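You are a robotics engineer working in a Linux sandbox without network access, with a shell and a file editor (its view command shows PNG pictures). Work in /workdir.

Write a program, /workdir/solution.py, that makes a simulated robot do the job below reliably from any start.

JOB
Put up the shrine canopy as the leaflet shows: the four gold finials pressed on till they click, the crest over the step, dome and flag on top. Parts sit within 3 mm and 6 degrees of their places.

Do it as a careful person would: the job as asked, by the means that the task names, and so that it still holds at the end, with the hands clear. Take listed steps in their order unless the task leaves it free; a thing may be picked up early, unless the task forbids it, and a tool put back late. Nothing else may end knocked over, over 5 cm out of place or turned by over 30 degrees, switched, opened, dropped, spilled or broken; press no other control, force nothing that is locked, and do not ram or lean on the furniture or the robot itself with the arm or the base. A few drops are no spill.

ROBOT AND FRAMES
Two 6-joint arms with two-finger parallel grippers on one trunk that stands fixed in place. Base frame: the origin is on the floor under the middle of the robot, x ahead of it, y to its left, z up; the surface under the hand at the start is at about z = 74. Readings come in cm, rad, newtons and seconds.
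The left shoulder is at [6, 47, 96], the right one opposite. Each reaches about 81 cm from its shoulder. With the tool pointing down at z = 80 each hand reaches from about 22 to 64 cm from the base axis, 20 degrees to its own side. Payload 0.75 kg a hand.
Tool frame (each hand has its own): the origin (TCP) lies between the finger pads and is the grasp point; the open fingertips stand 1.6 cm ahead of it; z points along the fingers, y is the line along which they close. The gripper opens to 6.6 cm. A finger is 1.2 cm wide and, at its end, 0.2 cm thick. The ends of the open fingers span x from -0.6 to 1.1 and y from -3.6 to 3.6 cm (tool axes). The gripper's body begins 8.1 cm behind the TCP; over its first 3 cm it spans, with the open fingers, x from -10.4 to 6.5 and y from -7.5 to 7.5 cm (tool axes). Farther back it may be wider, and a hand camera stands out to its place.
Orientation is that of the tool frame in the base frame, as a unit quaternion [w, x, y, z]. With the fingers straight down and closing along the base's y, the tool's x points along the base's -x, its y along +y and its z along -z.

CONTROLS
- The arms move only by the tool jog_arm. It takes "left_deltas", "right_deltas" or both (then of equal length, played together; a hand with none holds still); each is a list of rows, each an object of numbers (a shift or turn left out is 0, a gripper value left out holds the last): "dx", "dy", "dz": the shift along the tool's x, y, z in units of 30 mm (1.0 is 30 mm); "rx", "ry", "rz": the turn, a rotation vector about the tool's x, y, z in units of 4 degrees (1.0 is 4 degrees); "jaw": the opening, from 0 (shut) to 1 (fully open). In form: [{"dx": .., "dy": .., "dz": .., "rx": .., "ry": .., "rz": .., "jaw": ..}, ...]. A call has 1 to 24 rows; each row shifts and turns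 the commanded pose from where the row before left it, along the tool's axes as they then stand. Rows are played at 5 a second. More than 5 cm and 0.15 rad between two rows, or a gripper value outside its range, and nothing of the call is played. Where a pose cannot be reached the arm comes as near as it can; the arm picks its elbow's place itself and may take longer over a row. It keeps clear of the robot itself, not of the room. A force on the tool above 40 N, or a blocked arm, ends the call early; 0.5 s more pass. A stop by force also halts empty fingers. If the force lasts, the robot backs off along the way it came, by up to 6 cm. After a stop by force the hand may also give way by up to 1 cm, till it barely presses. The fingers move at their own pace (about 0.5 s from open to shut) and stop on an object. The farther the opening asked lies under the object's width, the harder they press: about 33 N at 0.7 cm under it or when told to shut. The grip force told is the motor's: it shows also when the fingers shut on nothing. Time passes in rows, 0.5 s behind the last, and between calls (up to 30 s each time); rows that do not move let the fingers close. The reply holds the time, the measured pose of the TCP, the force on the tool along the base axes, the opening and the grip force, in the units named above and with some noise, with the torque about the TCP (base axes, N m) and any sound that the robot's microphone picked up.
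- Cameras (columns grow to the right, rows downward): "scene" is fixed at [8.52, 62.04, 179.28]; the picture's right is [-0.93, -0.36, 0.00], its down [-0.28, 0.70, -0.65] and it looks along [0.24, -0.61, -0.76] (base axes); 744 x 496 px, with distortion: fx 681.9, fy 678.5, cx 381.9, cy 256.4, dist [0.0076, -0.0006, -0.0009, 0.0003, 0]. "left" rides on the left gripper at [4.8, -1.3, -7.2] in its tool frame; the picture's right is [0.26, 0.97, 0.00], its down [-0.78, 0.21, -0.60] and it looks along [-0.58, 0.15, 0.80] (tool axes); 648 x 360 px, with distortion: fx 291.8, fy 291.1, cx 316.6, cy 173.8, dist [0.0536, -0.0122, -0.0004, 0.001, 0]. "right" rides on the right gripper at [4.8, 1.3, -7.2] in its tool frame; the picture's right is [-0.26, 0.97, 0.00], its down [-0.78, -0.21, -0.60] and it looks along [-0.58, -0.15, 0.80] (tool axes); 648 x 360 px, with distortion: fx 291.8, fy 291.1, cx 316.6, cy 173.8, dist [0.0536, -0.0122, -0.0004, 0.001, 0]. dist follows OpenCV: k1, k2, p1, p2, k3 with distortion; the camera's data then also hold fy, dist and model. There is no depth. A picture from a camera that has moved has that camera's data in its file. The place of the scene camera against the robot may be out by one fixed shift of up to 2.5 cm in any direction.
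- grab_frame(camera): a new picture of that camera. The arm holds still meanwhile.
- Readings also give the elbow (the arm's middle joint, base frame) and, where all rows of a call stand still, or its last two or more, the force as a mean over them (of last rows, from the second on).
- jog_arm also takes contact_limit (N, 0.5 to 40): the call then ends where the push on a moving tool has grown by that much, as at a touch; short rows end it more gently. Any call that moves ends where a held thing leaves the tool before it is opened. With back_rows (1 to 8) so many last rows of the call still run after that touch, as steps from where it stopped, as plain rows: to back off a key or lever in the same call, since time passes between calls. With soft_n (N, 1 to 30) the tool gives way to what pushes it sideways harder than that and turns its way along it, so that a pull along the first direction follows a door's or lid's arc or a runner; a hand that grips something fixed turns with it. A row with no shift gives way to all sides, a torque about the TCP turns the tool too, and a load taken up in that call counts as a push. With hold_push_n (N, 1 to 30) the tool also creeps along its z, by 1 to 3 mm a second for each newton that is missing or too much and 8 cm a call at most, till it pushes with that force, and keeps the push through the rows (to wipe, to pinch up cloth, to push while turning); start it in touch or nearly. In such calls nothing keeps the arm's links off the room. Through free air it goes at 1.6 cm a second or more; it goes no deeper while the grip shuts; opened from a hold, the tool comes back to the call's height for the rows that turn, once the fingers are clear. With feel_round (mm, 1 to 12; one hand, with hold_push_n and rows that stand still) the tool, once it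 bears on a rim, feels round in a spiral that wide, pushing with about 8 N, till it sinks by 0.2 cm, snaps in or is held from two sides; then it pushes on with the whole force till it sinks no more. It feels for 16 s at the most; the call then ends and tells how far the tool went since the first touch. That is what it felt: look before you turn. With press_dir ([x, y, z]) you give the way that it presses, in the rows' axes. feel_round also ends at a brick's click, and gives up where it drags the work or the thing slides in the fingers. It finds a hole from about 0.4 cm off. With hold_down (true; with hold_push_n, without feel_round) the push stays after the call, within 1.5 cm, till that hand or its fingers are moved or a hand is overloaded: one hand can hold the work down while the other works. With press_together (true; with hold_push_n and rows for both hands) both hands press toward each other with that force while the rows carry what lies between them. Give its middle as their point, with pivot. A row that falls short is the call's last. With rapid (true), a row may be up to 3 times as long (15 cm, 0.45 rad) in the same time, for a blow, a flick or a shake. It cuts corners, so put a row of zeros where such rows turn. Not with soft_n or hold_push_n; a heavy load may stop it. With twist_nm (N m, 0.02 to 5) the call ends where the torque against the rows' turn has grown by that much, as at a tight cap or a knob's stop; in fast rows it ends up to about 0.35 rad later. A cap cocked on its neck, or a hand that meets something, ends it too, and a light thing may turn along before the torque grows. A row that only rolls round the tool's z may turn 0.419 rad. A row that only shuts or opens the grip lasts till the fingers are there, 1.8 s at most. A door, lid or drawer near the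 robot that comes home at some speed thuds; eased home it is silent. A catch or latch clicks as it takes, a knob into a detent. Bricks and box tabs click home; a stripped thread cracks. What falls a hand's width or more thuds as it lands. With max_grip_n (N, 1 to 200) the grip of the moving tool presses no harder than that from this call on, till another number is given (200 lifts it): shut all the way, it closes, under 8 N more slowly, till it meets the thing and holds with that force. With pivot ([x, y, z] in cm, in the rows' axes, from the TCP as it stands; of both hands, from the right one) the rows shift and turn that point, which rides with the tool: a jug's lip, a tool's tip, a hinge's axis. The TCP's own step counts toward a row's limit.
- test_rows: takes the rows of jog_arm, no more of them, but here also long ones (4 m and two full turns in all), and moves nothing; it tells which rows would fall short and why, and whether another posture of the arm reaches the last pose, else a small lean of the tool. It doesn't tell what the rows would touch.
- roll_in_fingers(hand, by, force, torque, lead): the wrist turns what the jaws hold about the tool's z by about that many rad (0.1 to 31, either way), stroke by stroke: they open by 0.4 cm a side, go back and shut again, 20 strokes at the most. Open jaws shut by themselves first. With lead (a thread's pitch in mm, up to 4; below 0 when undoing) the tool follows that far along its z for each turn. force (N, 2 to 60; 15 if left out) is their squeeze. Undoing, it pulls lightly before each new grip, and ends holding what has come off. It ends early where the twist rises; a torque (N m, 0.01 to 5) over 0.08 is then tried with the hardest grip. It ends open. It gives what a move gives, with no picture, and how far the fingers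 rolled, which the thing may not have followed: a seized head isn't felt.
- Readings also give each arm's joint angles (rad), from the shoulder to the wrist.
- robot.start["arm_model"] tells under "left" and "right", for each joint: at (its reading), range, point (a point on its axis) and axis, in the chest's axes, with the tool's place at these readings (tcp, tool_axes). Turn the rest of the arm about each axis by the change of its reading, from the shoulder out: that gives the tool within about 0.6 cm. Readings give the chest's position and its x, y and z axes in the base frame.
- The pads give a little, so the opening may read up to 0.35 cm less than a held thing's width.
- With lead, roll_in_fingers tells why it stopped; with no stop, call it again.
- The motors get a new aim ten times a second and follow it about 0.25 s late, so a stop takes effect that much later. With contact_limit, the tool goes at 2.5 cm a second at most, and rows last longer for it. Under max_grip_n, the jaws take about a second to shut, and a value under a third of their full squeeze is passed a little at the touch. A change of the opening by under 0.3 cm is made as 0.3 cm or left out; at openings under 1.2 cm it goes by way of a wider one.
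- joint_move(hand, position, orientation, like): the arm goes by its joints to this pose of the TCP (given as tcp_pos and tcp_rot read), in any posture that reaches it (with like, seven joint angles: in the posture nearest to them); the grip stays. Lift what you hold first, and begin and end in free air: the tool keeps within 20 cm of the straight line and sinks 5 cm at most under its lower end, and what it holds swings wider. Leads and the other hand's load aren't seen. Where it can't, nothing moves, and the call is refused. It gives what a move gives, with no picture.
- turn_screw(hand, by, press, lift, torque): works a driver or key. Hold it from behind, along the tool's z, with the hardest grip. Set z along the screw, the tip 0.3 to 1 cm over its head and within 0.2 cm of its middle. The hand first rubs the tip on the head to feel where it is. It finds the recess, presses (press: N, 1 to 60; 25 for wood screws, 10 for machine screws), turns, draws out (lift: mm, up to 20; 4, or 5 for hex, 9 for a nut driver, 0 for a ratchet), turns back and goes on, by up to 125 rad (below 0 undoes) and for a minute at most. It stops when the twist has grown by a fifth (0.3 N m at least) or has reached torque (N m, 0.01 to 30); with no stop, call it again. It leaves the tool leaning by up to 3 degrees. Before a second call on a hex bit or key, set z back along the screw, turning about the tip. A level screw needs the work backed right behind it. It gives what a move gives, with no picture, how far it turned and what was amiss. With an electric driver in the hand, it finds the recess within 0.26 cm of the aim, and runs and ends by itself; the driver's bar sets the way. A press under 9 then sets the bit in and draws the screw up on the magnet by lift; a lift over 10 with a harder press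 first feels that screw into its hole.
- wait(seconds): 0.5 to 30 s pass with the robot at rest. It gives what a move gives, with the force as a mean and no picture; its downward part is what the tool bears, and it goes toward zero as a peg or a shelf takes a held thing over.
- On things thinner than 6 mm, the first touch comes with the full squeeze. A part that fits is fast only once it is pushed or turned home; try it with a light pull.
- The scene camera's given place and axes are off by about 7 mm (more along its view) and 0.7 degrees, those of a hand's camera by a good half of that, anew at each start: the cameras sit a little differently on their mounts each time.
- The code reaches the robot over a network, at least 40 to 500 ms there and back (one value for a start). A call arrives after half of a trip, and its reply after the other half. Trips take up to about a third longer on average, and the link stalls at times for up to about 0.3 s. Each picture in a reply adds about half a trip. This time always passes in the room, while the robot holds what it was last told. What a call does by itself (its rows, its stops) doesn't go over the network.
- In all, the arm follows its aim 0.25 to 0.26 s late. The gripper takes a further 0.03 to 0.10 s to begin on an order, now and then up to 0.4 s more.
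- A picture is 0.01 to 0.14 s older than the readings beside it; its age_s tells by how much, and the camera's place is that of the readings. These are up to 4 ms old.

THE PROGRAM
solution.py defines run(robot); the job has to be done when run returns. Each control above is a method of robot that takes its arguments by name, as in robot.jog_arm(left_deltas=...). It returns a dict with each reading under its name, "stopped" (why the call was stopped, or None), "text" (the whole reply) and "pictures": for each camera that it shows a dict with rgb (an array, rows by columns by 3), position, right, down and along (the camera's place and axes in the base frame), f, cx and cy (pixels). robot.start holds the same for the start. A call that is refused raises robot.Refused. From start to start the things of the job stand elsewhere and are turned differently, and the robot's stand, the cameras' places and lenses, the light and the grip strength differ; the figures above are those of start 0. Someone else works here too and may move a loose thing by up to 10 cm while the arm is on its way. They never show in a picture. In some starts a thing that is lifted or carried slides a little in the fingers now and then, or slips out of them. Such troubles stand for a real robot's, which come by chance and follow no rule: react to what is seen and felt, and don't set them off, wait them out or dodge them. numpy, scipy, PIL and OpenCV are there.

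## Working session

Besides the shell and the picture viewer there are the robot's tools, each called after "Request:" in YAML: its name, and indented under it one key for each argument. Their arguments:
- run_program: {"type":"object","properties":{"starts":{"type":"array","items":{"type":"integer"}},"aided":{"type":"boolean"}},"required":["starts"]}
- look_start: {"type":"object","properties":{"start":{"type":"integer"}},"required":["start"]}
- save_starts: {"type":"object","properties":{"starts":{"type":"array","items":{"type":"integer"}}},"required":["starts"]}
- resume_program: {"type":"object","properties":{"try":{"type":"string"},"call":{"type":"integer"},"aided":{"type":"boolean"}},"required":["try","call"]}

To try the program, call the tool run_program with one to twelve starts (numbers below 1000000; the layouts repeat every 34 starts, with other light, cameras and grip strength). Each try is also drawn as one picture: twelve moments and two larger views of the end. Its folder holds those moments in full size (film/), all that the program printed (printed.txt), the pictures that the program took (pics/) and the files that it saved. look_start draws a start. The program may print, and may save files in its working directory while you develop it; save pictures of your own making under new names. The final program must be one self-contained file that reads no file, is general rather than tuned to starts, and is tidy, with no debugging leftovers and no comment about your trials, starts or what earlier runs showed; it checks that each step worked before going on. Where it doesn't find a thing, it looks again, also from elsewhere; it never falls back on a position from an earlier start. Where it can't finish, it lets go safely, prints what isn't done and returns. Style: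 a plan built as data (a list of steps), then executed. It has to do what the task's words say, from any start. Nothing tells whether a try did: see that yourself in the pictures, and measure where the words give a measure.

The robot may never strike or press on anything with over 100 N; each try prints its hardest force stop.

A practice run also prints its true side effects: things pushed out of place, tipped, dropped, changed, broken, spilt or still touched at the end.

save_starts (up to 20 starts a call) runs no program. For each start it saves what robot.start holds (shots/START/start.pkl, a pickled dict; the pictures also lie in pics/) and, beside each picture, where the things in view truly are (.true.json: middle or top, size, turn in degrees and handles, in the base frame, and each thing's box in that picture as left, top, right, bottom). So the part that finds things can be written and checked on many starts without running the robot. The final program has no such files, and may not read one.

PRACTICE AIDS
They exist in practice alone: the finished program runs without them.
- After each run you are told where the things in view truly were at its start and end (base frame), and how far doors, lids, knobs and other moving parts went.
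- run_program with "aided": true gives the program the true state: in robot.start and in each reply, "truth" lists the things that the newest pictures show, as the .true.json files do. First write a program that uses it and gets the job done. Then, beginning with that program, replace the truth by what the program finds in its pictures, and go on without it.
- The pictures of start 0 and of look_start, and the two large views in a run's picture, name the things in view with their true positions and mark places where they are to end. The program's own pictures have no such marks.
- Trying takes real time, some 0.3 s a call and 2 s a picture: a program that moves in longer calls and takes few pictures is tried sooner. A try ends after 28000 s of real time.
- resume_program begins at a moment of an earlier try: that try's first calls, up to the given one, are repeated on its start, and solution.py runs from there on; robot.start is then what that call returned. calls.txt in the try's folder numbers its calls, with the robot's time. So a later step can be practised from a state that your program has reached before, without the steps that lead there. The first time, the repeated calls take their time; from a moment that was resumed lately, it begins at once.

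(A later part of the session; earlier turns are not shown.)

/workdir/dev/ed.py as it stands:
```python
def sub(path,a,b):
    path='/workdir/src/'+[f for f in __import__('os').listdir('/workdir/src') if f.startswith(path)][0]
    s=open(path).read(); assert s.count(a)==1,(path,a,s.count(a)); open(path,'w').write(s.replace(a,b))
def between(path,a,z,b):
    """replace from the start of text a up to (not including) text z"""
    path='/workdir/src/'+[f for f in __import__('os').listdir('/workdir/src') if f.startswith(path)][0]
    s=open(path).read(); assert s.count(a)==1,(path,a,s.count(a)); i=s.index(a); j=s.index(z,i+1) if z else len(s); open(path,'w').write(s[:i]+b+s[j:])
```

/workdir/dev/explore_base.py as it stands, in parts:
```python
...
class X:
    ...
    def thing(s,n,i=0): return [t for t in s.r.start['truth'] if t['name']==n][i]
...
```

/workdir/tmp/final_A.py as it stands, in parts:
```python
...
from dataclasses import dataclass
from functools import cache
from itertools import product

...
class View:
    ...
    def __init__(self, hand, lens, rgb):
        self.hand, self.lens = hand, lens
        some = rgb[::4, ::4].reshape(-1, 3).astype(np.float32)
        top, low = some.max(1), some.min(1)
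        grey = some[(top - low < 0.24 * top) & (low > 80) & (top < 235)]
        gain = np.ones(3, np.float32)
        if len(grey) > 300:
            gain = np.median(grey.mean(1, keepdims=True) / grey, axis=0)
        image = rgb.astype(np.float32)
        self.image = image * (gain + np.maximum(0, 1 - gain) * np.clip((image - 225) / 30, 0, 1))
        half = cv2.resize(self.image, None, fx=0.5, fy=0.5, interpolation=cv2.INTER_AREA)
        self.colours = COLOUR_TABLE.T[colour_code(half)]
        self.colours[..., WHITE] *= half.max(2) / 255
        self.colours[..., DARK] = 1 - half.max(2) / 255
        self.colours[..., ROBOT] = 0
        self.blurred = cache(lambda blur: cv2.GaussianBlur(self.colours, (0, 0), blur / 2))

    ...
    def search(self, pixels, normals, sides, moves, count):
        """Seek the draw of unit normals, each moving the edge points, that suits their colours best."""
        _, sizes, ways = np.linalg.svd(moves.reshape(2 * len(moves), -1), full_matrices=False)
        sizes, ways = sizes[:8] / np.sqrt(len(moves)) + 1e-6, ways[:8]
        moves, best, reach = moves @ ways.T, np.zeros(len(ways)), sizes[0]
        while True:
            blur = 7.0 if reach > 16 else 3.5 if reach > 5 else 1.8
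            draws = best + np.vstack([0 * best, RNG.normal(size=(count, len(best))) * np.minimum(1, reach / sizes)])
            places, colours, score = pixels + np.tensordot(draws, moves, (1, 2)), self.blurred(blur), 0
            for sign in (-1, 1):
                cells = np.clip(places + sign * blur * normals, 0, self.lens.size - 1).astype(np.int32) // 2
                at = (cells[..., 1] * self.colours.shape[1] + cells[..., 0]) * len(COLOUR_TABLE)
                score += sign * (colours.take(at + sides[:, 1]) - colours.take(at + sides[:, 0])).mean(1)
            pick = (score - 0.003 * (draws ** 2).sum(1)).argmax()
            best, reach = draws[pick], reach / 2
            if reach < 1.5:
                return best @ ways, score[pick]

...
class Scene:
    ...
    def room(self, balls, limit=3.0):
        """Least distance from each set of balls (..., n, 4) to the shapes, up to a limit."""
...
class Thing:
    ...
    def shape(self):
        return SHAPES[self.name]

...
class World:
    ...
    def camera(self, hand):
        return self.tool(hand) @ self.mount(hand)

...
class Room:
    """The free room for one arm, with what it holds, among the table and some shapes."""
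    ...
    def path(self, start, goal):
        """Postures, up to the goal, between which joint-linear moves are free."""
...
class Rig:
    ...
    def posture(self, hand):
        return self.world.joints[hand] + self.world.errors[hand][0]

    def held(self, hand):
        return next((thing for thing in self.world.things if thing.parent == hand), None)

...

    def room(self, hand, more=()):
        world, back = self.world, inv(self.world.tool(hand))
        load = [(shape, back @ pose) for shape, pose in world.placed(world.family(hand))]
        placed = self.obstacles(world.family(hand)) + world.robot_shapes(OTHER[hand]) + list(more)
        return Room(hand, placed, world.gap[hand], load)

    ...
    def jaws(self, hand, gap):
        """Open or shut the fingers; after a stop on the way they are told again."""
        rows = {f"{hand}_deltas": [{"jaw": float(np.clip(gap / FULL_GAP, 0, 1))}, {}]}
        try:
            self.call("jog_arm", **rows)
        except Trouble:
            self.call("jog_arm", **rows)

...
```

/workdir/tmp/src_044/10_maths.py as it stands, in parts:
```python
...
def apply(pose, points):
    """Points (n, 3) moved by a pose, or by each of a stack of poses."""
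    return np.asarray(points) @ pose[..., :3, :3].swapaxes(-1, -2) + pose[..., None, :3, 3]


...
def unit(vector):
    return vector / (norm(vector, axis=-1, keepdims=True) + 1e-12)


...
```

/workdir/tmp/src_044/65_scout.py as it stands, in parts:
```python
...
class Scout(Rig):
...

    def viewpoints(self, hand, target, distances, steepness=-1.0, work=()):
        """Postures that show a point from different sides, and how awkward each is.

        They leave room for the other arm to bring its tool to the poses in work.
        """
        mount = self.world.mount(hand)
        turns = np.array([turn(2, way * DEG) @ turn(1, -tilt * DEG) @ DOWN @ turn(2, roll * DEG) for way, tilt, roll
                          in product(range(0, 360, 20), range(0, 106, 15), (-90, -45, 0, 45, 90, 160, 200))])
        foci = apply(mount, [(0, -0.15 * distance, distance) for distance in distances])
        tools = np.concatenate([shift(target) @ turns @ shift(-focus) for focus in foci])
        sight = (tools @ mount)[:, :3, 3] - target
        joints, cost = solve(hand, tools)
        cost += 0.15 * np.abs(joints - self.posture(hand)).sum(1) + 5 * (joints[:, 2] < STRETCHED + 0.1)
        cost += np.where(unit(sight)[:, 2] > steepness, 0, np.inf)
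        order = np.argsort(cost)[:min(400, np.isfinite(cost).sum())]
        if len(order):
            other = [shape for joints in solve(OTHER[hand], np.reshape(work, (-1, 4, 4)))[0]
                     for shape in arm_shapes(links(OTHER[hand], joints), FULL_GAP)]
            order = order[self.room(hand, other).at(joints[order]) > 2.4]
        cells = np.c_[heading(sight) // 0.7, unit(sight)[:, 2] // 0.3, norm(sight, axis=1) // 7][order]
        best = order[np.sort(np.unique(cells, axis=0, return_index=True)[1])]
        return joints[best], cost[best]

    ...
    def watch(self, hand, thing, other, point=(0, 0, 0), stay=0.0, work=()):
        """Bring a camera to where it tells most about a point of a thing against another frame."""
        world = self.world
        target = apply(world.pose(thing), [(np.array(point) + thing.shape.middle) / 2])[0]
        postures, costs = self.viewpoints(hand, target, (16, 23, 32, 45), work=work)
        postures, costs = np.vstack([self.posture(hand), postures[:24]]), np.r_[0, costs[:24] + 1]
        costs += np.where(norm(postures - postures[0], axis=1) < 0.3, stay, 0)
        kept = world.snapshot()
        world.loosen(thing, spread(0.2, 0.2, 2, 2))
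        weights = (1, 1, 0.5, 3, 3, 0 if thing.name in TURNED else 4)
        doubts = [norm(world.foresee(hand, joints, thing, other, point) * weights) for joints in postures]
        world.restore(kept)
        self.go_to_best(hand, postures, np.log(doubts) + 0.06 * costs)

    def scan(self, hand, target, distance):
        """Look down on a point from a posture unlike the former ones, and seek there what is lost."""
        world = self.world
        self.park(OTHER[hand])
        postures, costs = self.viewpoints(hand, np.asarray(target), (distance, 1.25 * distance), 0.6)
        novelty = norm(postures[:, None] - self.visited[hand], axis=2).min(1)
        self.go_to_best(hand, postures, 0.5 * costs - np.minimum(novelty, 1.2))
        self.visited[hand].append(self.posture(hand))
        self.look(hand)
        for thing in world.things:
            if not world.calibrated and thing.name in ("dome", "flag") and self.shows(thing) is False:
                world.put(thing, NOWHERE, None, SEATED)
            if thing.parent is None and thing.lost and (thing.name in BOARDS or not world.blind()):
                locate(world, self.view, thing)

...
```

```bash
cd /workdir && cat dev/ed.py dev/spy.py dev/build.sh dev/sum.py && ls runs/ | tail -30 && cat src/20_shapes.py
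```

```text
def sub(path,a,b):
    path='/workdir/src/'+[f for f in __import__('os').listdir('/workdir/src') if f.startswith(path)][0]
    s=open(path).read(); assert s.count(a)==1,(path,a,s.count(a)); open(path,'w').write(s.replace(a,b))
def between(path,a,z,b):
    """replace from the start of text a up to (not including) text z"""
    path='/workdir/src/'+[f for f in __import__('os').listdir('/workdir/src') if f.startswith(path)][0]
    s=open(path).read(); assert s.count(a)==1,(path,a,s.count(a)); i=s.index(a); j=s.index(z,i+1) if z else len(s); open(path,'w').write(s[:i]+b+s[j:])


# ---- development harness (never part of the final program)
import pickle, time, os, traceback, sys
np.set_printoptions(precision=2, suppress=True, linewidth=200)
LOGF=[None]; SPY=[None]; STEPS=set()
def log(*a):
    if LOGF[0]: print('%4d'%(len(SPY[0].log)-1),*a,file=LOGF[0],flush=True)
class Spy:
    def __init__(s, robot):
        s.r = robot; s.start = robot.start; s.Refused = robot.Refused; s.log = [('start', {}, robot.start)]; s.last = robot.start; s.snaps=[]; s.truth=robot.start.get('truth')
    def __getattr__(s, name):
        def call(**k):
            try: rep = getattr(s.r, name)(**k)
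            except s.Refused as e:
                s.log.append((name, k, {'refused': str(e)})); log('REFUSED', name, e); raise
            slim = dict(rep); slim['pictures'] = {c: {a: b for a, b in p.items() if a != 'rgb'} for c, p in rep.get('pictures', {}).items()}
            s.log.append((name, k, slim)); s.truth=rep.get('truth')
            if 'clock' in rep:
                s.last = rep
                if tail(rep): log('TEXT', name, tail(rep)[:260])
            return rep
        return call
def tail(rep): return ' | '.join(l for l in rep['text'].split('\n') if not l.startswith(('left_', 'right_', 'chest', 'clock')) and 'joints allow' not in l and not l.startswith('stops so far') and ' mean' not in l[:40])
def seen(R,t): return ' '.join('%d/%d'%tuple(R.world.tally(s,t)) for s in R.sights)
def true_finial(R,part):
    p=R.world.pose(part)[:3,3]; T=SPY[0] and SPY[0].truth
    return [(t['centre'],t['tilt']) for t in T or [] if part.name in t['name'] and norm(np.array(t['centre'][:2])-p[:2])<3]
def true_near(goal):
    T=SPY[0] and SPY[0].truth
    return [(t['centre'],t['tilt']) for t in T or [] if 'finial' in t['name'] and norm(np.array(t['centre'][:2])-goal[:2,3])<4]
def log_step(R,at):
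    if at not in STEPS and SPY[0]:
        STEPS.add(at); W=R.world
        log('==',PLAN[at][0],'t',SPY[0].last.get('clock'),'cpu %.0f'%time.process_time())
        if at==1: log([(n,W.named(n).pose[:3,3],round(np.degrees(heading(W.named(n).pose[:,0])))) for n in KIT])
        if LOGF[0]: dump(R,'state_%d.pkl'%at)
def log_trouble(R):
    tb=traceback.extract_tb(sys.exc_info()[2]); log('!! TROUBLE',sys.exc_info()[1],'|',' '.join(f.name for f in tb[1:]))
    if LOGF[0]: dump(R,'trouble_%d.pkl'%(len(SPY[0].log)-1))
def dump(R,path):
    W=R.world; ix=lambda p:W.things.index(p) if isinstance(p,Thing) else p
    pickle.dump(dict(joints=W.joints,gap=W.gap,errors=W.errors,measured_at=W.measured_at,cov=W.cov.astype(np.float32),things=[(t.pose,ix(t.parent),t.seat) for t in W.things],
        rig={k:v for k,v in R.__dict__.items() if k in('aim','backdrop','visited','width','drawn','surveyed','tray_home','setbacks')}),open(path,'wb'))
def undump(R,path):
    R.world.calibrated=True
    d=pickle.load(open(path,'rb')); W=R.world
    for k in('joints','gap','errors','measured_at'): setattr(W,k,d[k])
    W.cov=d['cov'].astype(float)
    seats=[a[2] for _,_,a in PLAN if len(a)==3]
    for t,(p,par,seat) in zip(W.things,d['things']): t.pose,t.parent,t.seat=p,W.things[par] if isinstance(par,int) else par,None if seat is None else min(seats,key=lambda s:norm(s-seat))
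    R.__dict__.update(d['rig'])
_update=World.update
def _recorded(W,view):
    out=_update(W,view); r=SPY[0]
    if r: r.snaps.append(dict(call=len(r.log)-1,hand=view.hand,joints=dict(W.joints),gap=dict(W.gap),errors={h:e.copy() for h,e in W.errors.items()},measured_at=dict(W.measured_at),things=[(t.name,W.pose(t),out.get(t,(0,0))) for t in W.things]))
    return out
World.update=_recorded
def after(cls,name,fn):
    old=getattr(cls,name)
    def new(s,*a,**k):
        out=old(s,*a,**k)
        if LOGF[0]:
            try: fn(s,out,*a,**k)
            except Exception as e: log('LOGFAIL',name,repr(e))
        return out
    setattr(cls,name,new)
def before(cls,name,fn):
    old=getattr(cls,name)
    def new(s,*a,**k):
        if LOGF[0]:
            try: fn(s,*a,**k)
            except Exception as e: log('LOGFAIL',name,repr(e))
        return old(s,*a,**k)
    setattr(cls,name,new)
D6=(1,1,1,57,57,57)
after(Rig,'glide',lambda s,o,hand,goal,step=1,pivot=0,push=0: push>10 and log('      press',push,tail(s.reply),to_twist(inv(goal)@s.world.tool(hand))*D6,s.reply[hand+'_contact_force'],s.world.gap[hand],true_near(goal)))
after(Scout,'relocate',lambda s,o,t: o and log('   relocated',t.name,s.world.tally(s.sights[-1],t),s.world.pose(t)[:3,3],lean_of(t.pose)*57))
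after(Scout,'confirm',lambda s,o,t: log('   confirm',t.name,o,seen(s,t),s.world.pose(t)[:3,3],'rel',None if t.parent is None else to_twist(t.pose)*D6))
after(Handler,'close_in',lambda s,o,hand,goal,back: log('      close',back,o,(inv(s.world.tool(hand))@goal@shift(0,0,-back))[:3,3],s.reply[hand+'_contact_force']))
before(Handler,'pick',lambda s,hand,part,lean,i: log(part.name,hand,i,np.degrees(lean_of(grasps_of(part.name).tools[i]@DOWN)).round(),grasps_of(part.name).tools[i][:3,3]))
for _n in('pull_nearer','set_down','draw'): before(Handler,_n,lambda s,*a,_n=_n: log('  ',_n,getattr(a[0],'name',a[0])))
after(Handler,'hand_over',lambda s,o,g,part,*a: log('   hand_over',g,part.name,o,seen(s,part)))
after(Builder,'best_hand',lambda s,o,part,*a: log('   best hand',part.name,o))
after(Builder,'seat',lambda s,o,part,place,spin: log('   seated',s.offset(part,place)*D6,seen(s,part),true_finial(s,part)))
_insist=Rig.insist
def _ins(s,*things):
    f=sys._getframe(1)
    if f.f_code.co_name=='measure':
        q=f.f_locals['self']; log('   tip',q.tip_now(),'rot',np.degrees(to_twist(inv(q.world.pose(q.base)@q.seat)@q.world.pose(q.part))[3:]),s.reply.get(q.hand+'_contact_force'),seen(s,q.part),seen(s,q.base),true_finial(s,q.part))
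    elif f.f_code.co_name in('inspect','draw'): log('   insist',[(t.name,seen(s,t),to_twist(t.pose)*D6) for t in things])
    return _insist(s,*things)
Rig.insist=_ins
_follow=follow_in_grip
def follow_in_grip(world,view,part,m,e):
    again=_follow(world,view,part,m,e)
    if again: log('   followed',part.name,(m,e),world.tally(again,part))
    return again
def _step(at,action):
    def go(R,*a):
        log_step(R,at)
        try: return action(R,*a)
        except Exception: log_trouble(R); raise
    return go
PLAN[:]=[(t,_step(k,f),a) for k,(t,f,a) in enumerate(PLAN)]
Builder.recover=_step(0,Builder.recover)
_run=run
def run(robot):
    r=SPY[0]=Spy(robot); LOGF[0]=open('log.txt','w')
    try: _run(r)
    except Exception: traceback.print_exc(); log(traceback.format_exc())
    finally:
        log('END t',r.last.get('clock'),'cpu %.0f'%time.process_time()); pickle.dump(r.log,open('log.pkl','wb')); pickle.dump(r.snaps,open('snaps.pkl','wb'))
#!/bin/bash
# build.sh [extra files]: src + harness -> dev/lib.py and (with extras) solution.py
cd /workdir; cat src/*.py dev/spy.py > dev/lib.py
cat src/*.py dev/spy.py "$@" > solution.py
"""sum.py run: troubles and final truth check of each start of a run"""
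import sys,glob,pickle,numpy as np,re
def check(T):
    g=lambda n:[t for t in T if t['name']==n]; p=g('canopy plinth')[0]; a=np.radians(p['yaw']); R=np.array([[np.cos(a),-np.sin(a)],[np.sin(a),np.cos(a)]])
    loc=lambda t:np.r_[R.T@(np.array(t['centre'][:2])-p['centre'][:2])-(0,.9),t['centre'][2]]
    C=[(x,y) for x in(-7.4,7.4) for y in(-5.9,5.9)]; bad=[]
    want=[('pillar',(x,y,83.2)) for x,y in C]+[('gold finial',(x,y,91.7)) for x,y in C]+[('back screen',(0,5.9,81.5)),('side railing',(7.4,0,78)),('side railing',(-7.4,0,78)),('canopy roof',(0,0,90.7)),('crest',(0,-6.8,91.6)),('dome',(0,0,94.3)),('saffron flag',(1.35,0,99.4))]
    for n,w in want:
        ts=g(n)
        if not ts: bad.append(n+'?'); continue
        t=min(ts,key=lambda t:np.linalg.norm(loc(t)-w)); d=loc(t)-w
        if np.linalg.norm(d)>.27 or t['tilt']>3 or ('finial' in n and d[2]>.05): bad.append('%s%s'%(n.split()[-1],np.round(d,1)))
    for n in('back screen','crest','canopy roof'):
        for t in g(n):
            if abs((t['yaw']-p['yaw']+180)%360-180)>4: bad.append('%s YAW %d'%(n,t['yaw']-p['yaw']))
    f=g('saffron flag'); return bad,(f[0]['yaw']-p['yaw']) if f else None
for r in sorted(glob.glob('/workdir/runs/%s*'%sys.argv[1])):
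    L=open(r+'/log.txt').read().split('\n'); step=''
    try:
        P=pickle.load(open(r+'/log.pkl','rb')); T=[rep['truth'] for _,_,rep in P if rep.get('truth')]
        res=check(T[-1]) if T else 'unaided'
    except Exception as e: res=repr(e)
    print('##',r.split('/')[-1],L[-2].strip()[:40],'bad,flagyaw',res)
    last=None
    for l in L:
        if '==' in l: step=l.split('==')[1].split(' t ')[0]
        if 'TROUBLE' in l or ('TEXT' in l and 'snap' not in l) or 'Error' in l:
            s=l.replace('!! TROUBLE ','').replace('fit bring ','')[:170]
            if s[5:]!=last: print('  ',s,'@'+step)
            last=s[5:]
044_start110
044_start111
044_start112
044_start113
044_start114
044_start120
044_start138
044_start139
045_start151
045_start152
045_start153
045_start154
045_start155
045_start156
045_start157
045_start158
045_start159
045_start160
045_start161
045_start162
046_start163
046_start164
046_start165
046_start166
046_start167
046_start168
046_start169
046_start191
046_start192
046_start195
# ---------------------------------------------------------------- shapes of the things

ANY, RED, ORANGE, YELLOW, GOLD, GREEN, BLUE, WOOD, WHITE, DARK, ROBOT, SHINY, GLARE = range(13)
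SIDES = 20


@dataclass
class Piece:
    """A convex piece between two polygons.

    Its kind tells which edges show: all ("flat"), rims and outline ("round"), only the
    upper polygon ("print", which has no bulk) or none ("blank").
    """
    lower: np.ndarray
    upper: np.ndarray
    colour: int
    kind: str = "flat"

    def hull(self):
        """The two polygons, with a cone widened to a cylinder."""
        if self.kind != "round":
            return self.lower, self.upper
        radius = max(self.lower[0, 0], self.upper[0, 0])
        return ring(radius, self.lower[0, 2]), ring(radius, self.upper[0, 2])


def ring(radius, z, x=0.0, y=0.0):
    angle = np.arange(SIDES) * 2 * np.pi / SIDES
    return np.c_[x + 1.005 * radius * np.cos(angle), y + 1.005 * radius * np.sin(angle), np.full(SIDES, z)]


def square(x0, x1, y0, y1, z):
    return np.array([(x0, y0, z), (x1, y0, z), (x1, y1, z), (x0, y1, z)], float)


def box(x0, x1, y0, y1, z0, z1, colour, kind="flat"):
    return [Piece(square(x0, x1, y0, y1, z0), square(x0, x1, y0, y1, z1), colour, kind)]


def lathe(start, *steps):
    """Turned body from a start (radius, z) and steps (radius, z, colour)."""
    points = [start] + [step[:2] for step in steps]
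    return [Piece(ring(*a), ring(*b), step[2], "round")
            for a, b, step in zip(points, points[1:], steps) if b[1] > a[1]]


def plate(outline, colour, half=0.3, kind="flat"):
    """Upright plate with a convex outline of (x, z) points."""
    faces = [np.array([(x, y, z) for x, z in outline], float) for y in (half, -half)]
    return [Piece(*faces, colour, kind)]


def mirrored(half):
    return list(half) + [(-x, z) for x, z in reversed(half) if x]


def spot(x, y, z, radius, colour=DARK):
    return [Piece(ring(radius, z, x, y), ring(radius, z + 0.004, x, y), colour, "print")]


def slot(x, y, z, length, width):
    return box(x - length / 2, x + length / 2, y - width / 2, y + width / 2, z, z + 0.004, DARK, "print")


def moved(pieces, pose):
    return [Piece(apply(pose, p.lower), apply(pose, p.upper), p.colour, p.kind) for p in pieces]


def planes_of(a, b):
    """Outward normals and offsets of the sides, then of the two ends, padded to one length."""
    caps = [np.cross(c, np.roll(c, -1, 0)).sum(0) for c in (a, b)]
    normals = unit(np.vstack([np.cross(np.roll(a + b, -1, 0) - a - b, b - a), caps]))
    anchors = np.vstack([a, a[0], b[0]])
    normals *= np.sign(((anchors - (a + b).mean(0) / 2) * normals).sum(1))[:, None]
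    return np.c_[normals, (normals * anchors).sum(1)][np.minimum(np.arange(SIDES + 2), len(a) + 1)]


def ball_round(points):
    middle = (points.min(0) + points.max(0)) / 2
    return np.r_[middle, norm(points - middle, axis=1).max()]


class Shape:
    """Pieces made ready for ray casts, distance tests and edge tracking."""

    def __init__(self, pieces):
        self.pieces = pieces
        self.corners = np.vstack([np.vstack([p.lower, p.upper]) for p in pieces])
        self.colours = np.array([p.colour for p in pieces])
        self.solid = np.array([p.kind != "print" for p in pieces])
        self.planes = np.array([planes_of(p.lower, p.upper) for p in pieces])
        self.hulls = np.array([planes_of(*p.hull()) for p in pieces])
        self.balls = np.array([ball_round(np.vstack(p.hull())) for p in pieces])
        self.middle, self.radius = ball_round(self.corners)[:3], ball_round(self.corners)[3]
        marks, spacing = [np.zeros((0, 9))], min(0.4, self.radius / 14)
        for k, piece in enumerate(pieces):
            a, b, n = piece.lower, piece.upper, len(piece.lower)
            along_a, along_b = np.roll(a, -1, 0) - a, np.roll(b, -1, 0) - b
            edges = [(b[i], along_b[i], i, n + 1, 0) for i in range(n) if piece.kind != "blank"]
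            if piece.kind in ("flat", "round"):
                edges += [(a[i], along_a[i], i, n, 0) for i in range(n)]
                edges += [(a[i], b[i] - a[i], i, (i - 1) % n, piece.kind == "round") for i in range(n)]
            for start, along, one, two, smooth in edges:
                count = int(np.clip(norm(along) / spacing, 1, 30))
                points = start + np.outer((np.arange(count) + 0.5) / count, along)
                rest = [*unit(along), k * (SIDES + 2) + one, k * (SIDES + 2) + two, smooth]
                marks.append(np.c_[points, np.tile(rest, (count, 1))])
        marks = np.vstack(marks)
        self.points, self.tangents = marks[:, :3], marks[:, 3:6]
        self.faces, self.smooth = marks[:, 6:8].astype(int), marks[:, 8] > 0


# Parts have their origin where they seat, x to the right, y to the back and z up.
CORNERS = [(-7.4, 5.9), (7.4, 5.9), (-7.4, -5.9), (7.4, -5.9)]
TRAY_TOP, PLINTH_TOP, PILLAR_TOP, ROOF_TOP, HUB_TOP, DOME_TOP = 2.0, 2.8, 12.2, 1.0, 3.4, 5.0
DOME_HOLE = (-8, -9.5)
SUN = [Piece(ring(3.9, 0.3), ring(3.9, 0.304), ANY, "blank")] + spot(0, 0, 0.305, 0.48, RED)

SHAPES = {name: Shape(pieces) for name, pieces in {
    "plinth": box(-9.5, 9.5, -8, 8, 0, PLINTH_TOP - 0.01, ANY)
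    + box(-9.5, 9.5, -8, 8, PLINTH_TOP - 0.01, PLINTH_TOP, RED)
    + box(-3.5, 3.5, -9.8, -8, 0, 1.4, YELLOW)
    + [p for x, y in CORNERS for p in spot(x, y, PLINTH_TOP, 0.64)]
    + slot(0, 5.9, PLINTH_TOP, 10.08, 0.68)
    + slot(-7.4, 0, PLINTH_TOP, 0.68, 6.48) + slot(7.4, 0, PLINTH_TOP, 0.68, 6.48)
    + [Piece(ring(3.2, PLINTH_TOP), ring(3.2, PLINTH_TOP + 0.004), ANY, "blank")],
    "roof": box(-9.5, 9.5, -8, 8, 0, ROOF_TOP - 0.01, ANY)
    + box(-9.5, 9.5, -8, 8, ROOF_TOP - 0.01, ROOF_TOP, RED)
    + lathe((3.4, ROOF_TOP), (3.4, 1.13, GREEN), (2.6, 1.52, GREEN), (2.6, HUB_TOP, YELLOW))
    + [p for x, y in CORNERS for p in spot(x, y, ROOF_TOP, 0.44)]
    + slot(0, -6.8, ROOF_TOP, 4.08, 0.68) + spot(0, 0, HUB_TOP, 0.84),
    "screen": plate(mirrored([(6, 0)] + [(6 * np.cos(a), 8.2 + 2.6 * np.sin(a))
                                         for a in np.arange(5) * 18 * DEG] + [(0, 10.8)]), BLUE)
    + plate(mirrored([(5, -1.4), (5, 0)]), BLUE)
    + [p for tilt in (90, -90) for p in moved(SUN, shift(0, 0, 5.4) @ turn(0, tilt * DEG))],
    "railing": plate(mirrored([(4.4, 2.66), (4.4, 3.8)]), WHITE) + plate(mirrored([(4.4, 0), (4.4, 0.74)]), WHITE)
    + plate(mirrored([(3.2, -1.4), (3.2, 0)]), WHITE)
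    + plate(mirrored([(4.15, 0.74), (4.15, 2.66)]), ANY, 0.25, "blank"),
    "crest": plate(mirrored([(4.2, 0), (4.2, 1.0), (3.2, 2.0), (2.2, 2.1)]), YELLOW)
    + plate(mirrored([(2.2, 2.1), (1.3, 3.3), (0, 4.2)]), YELLOW) + plate(mirrored([(2, -1), (2, 0)]), YELLOW),
    "pillar": lathe((0.45, -1.4), (0.6, -1.25, GREEN), (0.6, 0, GREEN), (1.1, 0, GREEN), (1.1, 1.15, GREEN),
                    (0.8, 1.5, YELLOW), (1.04, 1.8, YELLOW), (1.08, 2.25, RED), (0.78, 3.45, RED),
                    (0.97, 3.68, YELLOW), (0.83, 3.98, YELLOW), (0.83, 9.78, GREEN), (0.99, 10.05, YELLOW),
                    (0.76, 10.4, YELLOW), (0.95, 11.0, RED), (1.1, 11.4, GREEN), (1.1, PILLAR_TOP, GREEN),
                    (0.4, PILLAR_TOP, YELLOW), (0.4, 14.0, YELLOW), (0.2, 14.2, YELLOW)),
    "finial": lathe((0.93, 0), (0.93, 0.24, GOLD), (0.78, 0.5, GOLD), (0.98, 0.8, GOLD), (1.04, 1.8, GOLD),
                    (0.48, 2.29, YELLOW), (0.67, 2.59, GOLD), (0.08, 3.42, YELLOW)),
    "dome": lathe((0.65, -1.2), (0.8, -1.05, YELLOW), (0.8, 0, YELLOW), (2.25, 0, YELLOW), (2.25, 0.28, YELLOW),
                  (2.64, 0.9, WHITE), (2.78, 1.7, WHITE), (2.57, 2.6, WHITE), (1.99, 3.4, WHITE), (1.19, 4.0, WHITE),
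                  (0.75, 4.4, YELLOW), (0.9, 4.75, YELLOW), (0.8, DOME_TOP, YELLOW)) + spot(0, 0, DOME_TOP, 0.29),
    "flag": lathe((0.15, -1.4), (0.25, -1.3, YELLOW), (0.25, 0, YELLOW), (0.61, 0, ORANGE), (0.61, 1.3, ORANGE),
                  (0.22, 1.6, ORANGE), (0.22, 5.39, YELLOW))
    + plate([(0.2, 2.58), (3.3, 2.6), (1.75, 3.67), (0.2, 3.75)], ORANGE, 0.04)
    + plate([(0.2, 3.75), (1.75, 3.67), (2.95, 3.97), (0.2, 5.23)], ORANGE, 0.04),
    "parts tray": box(-12, 12, -14, 14, 0, TRAY_TOP, WOOD),
    "roof tray": box(-12, 12, -14, 14, 0, TRAY_TOP, WOOD)
    + spot(*DOME_HOLE, TRAY_TOP, 0.84) + spot(-2, -9.5, TRAY_TOP, 0.29),
}.items()}

TURNED, PLATES = ("pillar", "finial", "dome"), ("screen", "railing", "crest")

# The things that stand loose on the table, and where the other parts come in the two trays.
KIT = {
    "parts tray": [("screen", 0, 11)] + [("railing", x, -3.5) for x in (-6, 6)]
    + [(name, x, y) for name, y in (("pillar", 4), ("finial", -10.5)) for x in (-8.4, -2.8, 2.8, 8.4)],
    "roof tray": [("roof", 0, 5), ("crest", 6.6, -9.5)],
    "plinth": [], "dome": [], "flag": [],
}
BOARDS = ("parts tray", "roof tray", "plinth")
SCREEN_SLOT, ROOF_SPOT = (shift(*KIT[tray][0][1:], TRAY_TOP) for tray in BOARDS[:2])

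# Room to keep clear of: the leaning leaflet, the finished shrine, and the table before it is known.
BACKDROP = Shape(moved(box(0, 10, -90, 90, 0, 34, ANY, "blank"), turn(1, 28 * DEG)))
SHRINE = Shape(box(-9.5, 9.5, -9.8, 8, 0, 20, ANY, "blank"))
UNKNOWN = Shape(box(20, 80, -80, 60, TABLE, TABLE + 17, ANY, "blank"))

# The gripper in the tool frame; the finger is the one at +y, with the jaws shut.
FINGER = ([Piece(square(-0.6, 0.65, 0, 0.25, 1.6), square(-3.1, 2.3, 0.1, 2.65, -4.5), ROBOT, "blank")]
          + box(-3.1, 2.5, 0.1, 2.65, -7.5, -4.5, ROBOT, "blank"))
FINGERS = [Shape(FINGER), Shape(moved(FINGER, np.diag([1.0, -1.0, 1.0, 1.0])))]
PALM = Shape([p for sides in ((-3.3, 1.8, -7.5, 7.5, -10, -7.5), (-10.4, -3.3, -2.3, 2.3, -14, -9.3),
                              (-3.8, 3.4, -3.2, 3.2, -23, -10), (1.8, 6.5, -2.6, 2.6, -9.3, -6.8))
              for p in box(*sides, ROBOT, "blank")])
ARM = Shape(box(-2.6, 2.6, -2.6, 2.6, -FOREARM, 0, ROBOT, "blank"))


def arm_shapes(frames, gap):
    """Fingers, palm and forearm, placed by the frames of an arm's joints and tool."""
    tool = frames[-1]
    return [(FINGERS[0], tool @ shift(0, gap / 2, 0)), (FINGERS[1], tool @ shift(0, -gap / 2, 0)), (PALM, tool),
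            (ARM, frames[3])]
```

```bash
cd /workdir && ls runs/046_start191 | head -20; ls runs/046_start191/pics | wc -l; cat runs/046_start191/printed.txt; wc -l runs/046_start191/calls.txt; sed -n 1,12p runs/046_start191/calls.txt | cut -c1-250; cat tmp/pm.py
```

```text
calls.txt
film
film.png
pics
printed.txt
solution.py
816
crest: the crest does not go in
The shrine canopy is up.
1117 runs/046_start191/calls.txt
1 1.6 s joint_move
2 2.6 s wait
3 5.7 s jog_arm
4 7.1 s joint_move
5 8.2 s wait
6 9.4 s joint_move
7 10.5 s wait
8 10.6 s grab_frame
9 16.9 s joint_move
10 18.0 s wait
11 18.1 s grab_frame
12 28.3 s joint_move
"""pm.py rundir from to [step] : montage of the program's own pictures (upright)"""
import sys,cv2,glob,numpy as np,os
r,a,b=sys.argv[1],int(sys.argv[2]),int(sys.argv[3]); st=int(sys.argv[4]) if len(sys.argv)>4 else 1
side=sys.argv[5] if len(sys.argv)>5 else ''
n=lambda p:int(os.path.basename(p).split('_')[0])
f=[p for p in sorted(glob.glob(f'runs/{r}/pics/*{side}.png'),key=n) if a<=n(p)<=b and 'scene' not in p][::st][:20]
ims=[]
for p in f:
    im=cv2.resize(cv2.imread(p)[::-1,::-1],(432,240),interpolation=cv2.INTER_AREA).copy(); cv2.putText(im,os.path.basename(p)[:-4],(5,18),0,.55,(255,0,255),2); ims.append(im)
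while len(ims)%4: ims.append(0*ims[0])
cv2.imwrite('tmp/m1.png',np.vstack([np.hstack(ims[i:i+4]) for i in range(0,len(ims),4)])); print(len(f),[os.path.basename(p)[:-4] for p in f])
```

```bash
cd /workdir && python3 - <<'E'
import sys; sys.path.insert(0,'dev')
from ed import *
# A: no reference cycle in View
sub('00','from functools import cache\n','from functools import cache, partial\n')
sub('30','self.blurred = cache(lambda blur: cv2.GaussianBlur(self.colours, (0, 0), blur / 2))','self.blurred = cache(partial(cv2.GaussianBlur, self.colours, (0, 0)))')
sub('30','self.blurred(blur), 0','self.blurred(blur / 2), 0')
# B: open empty fingers for looking
sub('60','''    def room(self, hand, more=()):
''','''    def room(self, hand, more=(), gap=None):
''')
sub('60','return Room(hand, placed, world.gap[hand], load)','return Room(hand, placed, gap or world.gap[hand], load)')
sub('65','''    def viewpoints(self, hand, target, distances, steepness=-1.0, work=()):
        """Postures that show a point from different sides, and how awkward each is.

        They leave room for the other arm to bring its tool to the poses in work.
        """
        mount = self.world.mount(hand)
''','''    def clear_view(self, hand):
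        """Open empty fingers, if there is room for that, so that they hide less from their camera."""
        if self.world.gap[hand] < FULL_GAP - 1 and not self.held(hand):
            if self.room(hand, gap=FULL_GAP).at(self.posture(hand)) > 1.2:
                self.jaws(hand, FULL_GAP)

    def viewpoints(self, hand, target, distances, dislike, work=()):
        """Postures that show a point from different sides, and how awkward each is, with a dislike of its side.

        They leave room for the other arm to bring its tool to the poses in work.
        """
        self.clear_view(hand)
        mount = self.world.mount(hand)
''')
sub('65','''        cost += np.where(unit(sight)[:, 2] > steepness, 0, np.inf)
''','''        cost += dislike(unit(sight))
''')
sub('65','''        """Bring a camera to where it tells most about a point of a thing against another frame."""
        world = self.world
        target = apply(world.pose(thing), [(np.array(point) + thing.shape.middle) / 2])[0]
        postures, costs = self.viewpoints(hand, target, (16, 23, 32, 45), work=work)
''','''        """Bring a camera to where it tells most about a point of a thing against another frame.

        Of a plate it should see the face.
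        """
        world, pose = self.world, self.world.pose(thing)
        target = apply(pose, [(np.array(point) + thing.shape.middle) / 2])[0]
        edge_on = lambda sides: 30 * np.maximum(0, 0.5 - np.abs(sides @ pose[:3, 1])) * (thing.name in PLATES)
        postures, costs = self.viewpoints(hand, target, (16, 23, 32, 45), edge_on, work)
''')
sub('65','''np.r_[0, costs[:24] + 1]
''','''np.r_[edge_on(unit(world.camera(hand)[:3, 3] - target)), costs[:24] + 1]
''')
sub('65','''        postures, costs = self.viewpoints(hand, np.asarray(target), (distance, 1.25 * distance), 0.6)
''','''        postures, costs = self.viewpoints(hand, np.asarray(target), (distance, 1.25 * distance),
                                          lambda sides: np.where(sides[:, 2] > 0.6, 0, np.inf))
''')
E
sed -n 1,75p src/65_scout.py; cat src/10_maths.py | sed -n 1,60p
```

```text
# ---------------------------------------------------------------- looking round

class Scout(Rig):
    """Brings the cameras to where they are needed, and finds what is lost."""

    def __init__(self, robot):
        super().__init__(robot)
        self.visited, self.surveyed = {hand: [self.posture(hand)] for hand in HANDS}, False

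    def clear_view(self, hand):
        """Open empty fingers, if there is room for that, so that they hide less from their camera."""
        if self.world.gap[hand] < FULL_GAP - 1 and not self.held(hand):
            if self.room(hand, gap=FULL_GAP).at(self.posture(hand)) > 1.2:
                self.jaws(hand, FULL_GAP)

    def viewpoints(self, hand, target, distances, dislike, work=()):
        """Postures that show a point from different sides, and how awkward each is, with a dislike of its side.

        They leave room for the other arm to bring its tool to the poses in work.
        """
        self.clear_view(hand)
        mount = self.world.mount(hand)
        turns = np.array([turn(2, way * DEG) @ turn(1, -tilt * DEG) @ DOWN @ turn(2, roll * DEG) for way, tilt, roll
                          in product(range(0, 360, 20), range(0, 106, 15), (-90, -45, 0, 45, 90, 160, 200))])
        foci = apply(mount, [(0, -0.15 * distance, distance) for distance in distances])
        tools = np.concatenate([shift(target) @ turns @ shift(-focus) for focus in foci])
        sight = (tools @ mount)[:, :3, 3] - target
        joints, cost = solve(hand, tools)
        cost += 0.15 * np.abs(joints - self.posture(hand)).sum(1) + 5 * (joints[:, 2] < STRETCHED + 0.1)
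        cost += dislike(unit(sight))
        order = np.argsort(cost)[:min(400, np.isfinite(cost).sum())]
        if len(order):
            other = [shape for joints in solve(OTHER[hand], np.reshape(work, (-1, 4, 4)))[0]
                     for shape in arm_shapes(links(OTHER[hand], joints), FULL_GAP)]
            order = order[self.room(hand, other).at(joints[order]) > 2.4]
        cells = np.c_[heading(sight) // 0.7, unit(sight)[:, 2] // 0.3, norm(sight, axis=1) // 7][order]
        best = order[np.sort(np.unique(cells, axis=0, return_index=True)[1])]
        return joints[best], cost[best]

    def go_to_best(self, hand, postures, costs):
        for k in np.argsort(costs)[:3]:
            with suppress(NoWay):
                if norm(postures[k] - self.posture(hand)) > 0.01:
                    self.travel(hand, postures[k])
                return

    def watch(self, hand, thing, other, point=(0, 0, 0), stay=0.0, work=()):
        """Bring a camera to where it tells most about a point of a thing against another frame.

        Of a plate it should see the face.
        """
        world, pose = self.world, self.world.pose(thing)
        target = apply(pose, [(np.array(point) + thing.shape.middle) / 2])[0]
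        edge_on = lambda sides: 30 * np.maximum(0, 0.5 - np.abs(sides @ pose[:3, 1])) * (thing.name in PLATES)
        postures, costs = self.viewpoints(hand, target, (16, 23, 32, 45), edge_on, work)
        postures, costs = np.vstack([self.posture(hand), postures[:24]]), np.r_[edge_on(unit(world.camera(hand)[:3, 3] - target)), costs[:24] + 1]
        costs += np.where(norm(postures - postures[0], axis=1) < 0.3, stay, 0)
        kept = world.snapshot()
        world.loosen(thing, spread(0.2, 0.2, 2, 2))
        weights = (1, 1, 0.5, 3, 3, 0 if thing.name in TURNED else 4)
        doubts = [norm(world.foresee(hand, joints, thing, other, point) * weights) for joints in postures]
        world.restore(kept)
        self.go_to_best(hand, postures, np.log(doubts) + 0.06 * costs)

    def scan(self, hand, target, distance):
        """Look down on a point from a posture unlike the former ones, and seek there what is lost."""
        world = self.world
        self.park(OTHER[hand])
        postures, costs = self.viewpoints(hand, np.asarray(target), (distance, 1.25 * distance),
                                          lambda sides: np.where(sides[:, 2] > 0.6, 0, np.inf))
        novelty = norm(postures[:, None] - self.visited[hand], axis=2).min(1)
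        self.go_to_best(hand, postures, 0.5 * costs - np.minimum(novelty, 1.2))
        self.visited[hand].append(self.posture(hand))
        self.look(hand)
        for thing in world.things:
# ---------------------------------------------------------------- poses and kinematics

def turn(axis, angle):
    """Pose(s) turned about a coordinate axis (0, 1, 2 for x, y, z)."""
    angle = np.asarray(angle, float)
    i, j = (axis + 1) % 3, (axis + 2) % 3
    pose = np.tile(np.eye(4), angle.shape + (1, 1))
    pose[..., i, i] = pose[..., j, j] = np.cos(angle)
    pose[..., j, i] = np.sin(angle)
    pose[..., i, j] = -np.sin(angle)
    return pose


def shift(x, y=None, z=None):
    """Pose(s) shifted by a vector, or by three coordinates."""
    vector = np.asarray(x, float) if y is None else np.stack(np.broadcast_arrays(x, y, z), -1)
    pose = np.tile(np.eye(4), vector.shape[:-1] + (1, 1))
    pose[..., :3, 3] = vector
    return pose


def from_twist(twist):
    pose = shift(twist[:3])
    pose[:3, :3] = Rotation.from_rotvec(twist[3:]).as_matrix()
    return pose


def to_twist(pose):
    return np.r_[pose[:3, 3], Rotation.from_matrix(pose[:3, :3]).as_rotvec()]


def apply(pose, points):
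    """Points (n, 3) moved by a pose, or by each of a stack of poses."""
    return np.asarray(points) @ pose[..., :3, :3].swapaxes(-1, -2) + pose[..., None, :3, 3]


def adjoint(pose):
    """Maps a twist in the pose's own frame to the same twist in the outer frame."""
    rot, out = pose[:3, :3], np.zeros((6, 6))
    out[:3, :3] = out[3:, 3:] = rot
    out[:3, 3:] = np.cross(pose[:3, 3], rot.T).T
    return out


def unit(vector):
    return vector / (norm(vector, axis=-1, keepdims=True) + 1e-12)


def wrap(angle):
    return (angle + np.pi) % (2 * np.pi) - np.pi


def heading(vector):
    return np.arctan2(vector[..., 1], vector[..., 0])


def lean_of(pose):
    return np.arccos(np.clip(pose[..., 2, 2], -1, 1))
```

```bash
cd /workdir && python3 - <<'E'
import sys; sys.path.insert(0,'dev')
from ed import *
sub('65','''class Scout(Rig):
''','''def grazing(sights, normal):
    """The cost of seeing a face with this normal, if there is one, at a flat angle."""
    return 0 if normal is None else 40 * np.maximum(0, 0.6 - np.abs(unit(sights) @ normal))


class Scout(Rig):
''')
between('65','    def clear_view(','        mount = self.world.mount(hand)','''    def clear_view(self, hand):
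        """Open empty fingers, if there is room for that, so that they hide less from their camera."""
        narrow = self.world.gap[hand] < FULL_GAP - 1 and not self.held(hand)
        if narrow and self.room(hand, gap=FULL_GAP).at(self.posture(hand)) > 1.2:
            self.jaws(hand, FULL_GAP)

    def viewpoints(self, hand, target, distances, normal, work=()):
        """Postures that show a point on a face from different sides, and how awkward each is.

        They leave room for the other arm to bring its tool to the poses in work.
        """
        self.clear_view(hand)
''')
sub('65','cost += dislike(unit(sight))','cost += grazing(sight, normal)')
between('65','        """Bring a camera to where it tells most','        costs += np.where(norm(postures','''        """Bring a camera to where it tells most about a point of a thing against another frame."""
        world = self.world
        target = apply(world.pose(thing), [(np.array(point) + thing.shape.middle) / 2])[0]
        normal = world.pose(thing)[:3, 1] if thing.name in PLATES else None
        postures, costs = self.viewpoints(hand, target, (16, 23, 32, 45), normal, work)
        postures = np.vstack([self.posture(hand), postures[:24]])
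        costs = np.r_[grazing(world.camera(hand)[:3, 3] - target, normal), costs[:24] + 1]
''')
between('65','        postures, costs = self.viewpoints(hand, np.asarray(target)','        novelty =','''        postures, costs = self.viewpoints(hand, np.asarray(target), (distance, 1.25 * distance), (0, 0, 1))
''')
E
cat tmp/fl.py | head -30; python3 tmp/pm.py 046_start191 880 1060 5
```

```text
import glob,pickle,re,numpy as np
for r in sorted(glob.glob('runs/039_*')+glob.glob('runs/040_*')+glob.glob('runs/044_*')):
    L=open(r+'/log.txt').read().split('\n'); P=pickle.load(open(r+'/log.pkl','rb')); on=False; out=[]
    for l in L:
        if '== flag' in l: on=True
        if on and 'confirm flag' in l and 'rel [' in l:
            c=int(l.split()[0]); v=np.array(l.split('rel [')[1].strip(']').split(),float)
            T=[rep['truth'] for _,_,rep in P[:c+1] if rep.get('truth')][-1]
            f=[t for t in T if 'flag' in t['name']]; p=[t for t in T if 'plinth' in t['name']]
            out.append((c,v[3:].round(1).tolist(),(f[0]['yaw']-p[0]['yaw'],f[0]['tilt']) if f and p else None))
    print(r[5:],out)
17 ['880_left', '891_right', '899_left', '910_right', '920_left', '928_right', '937_left', '946_right', '953_left', '964_right', '971_left', '982_right', '998_right', '1008_left', '1016_right', '1023_left', '1045_right']
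```

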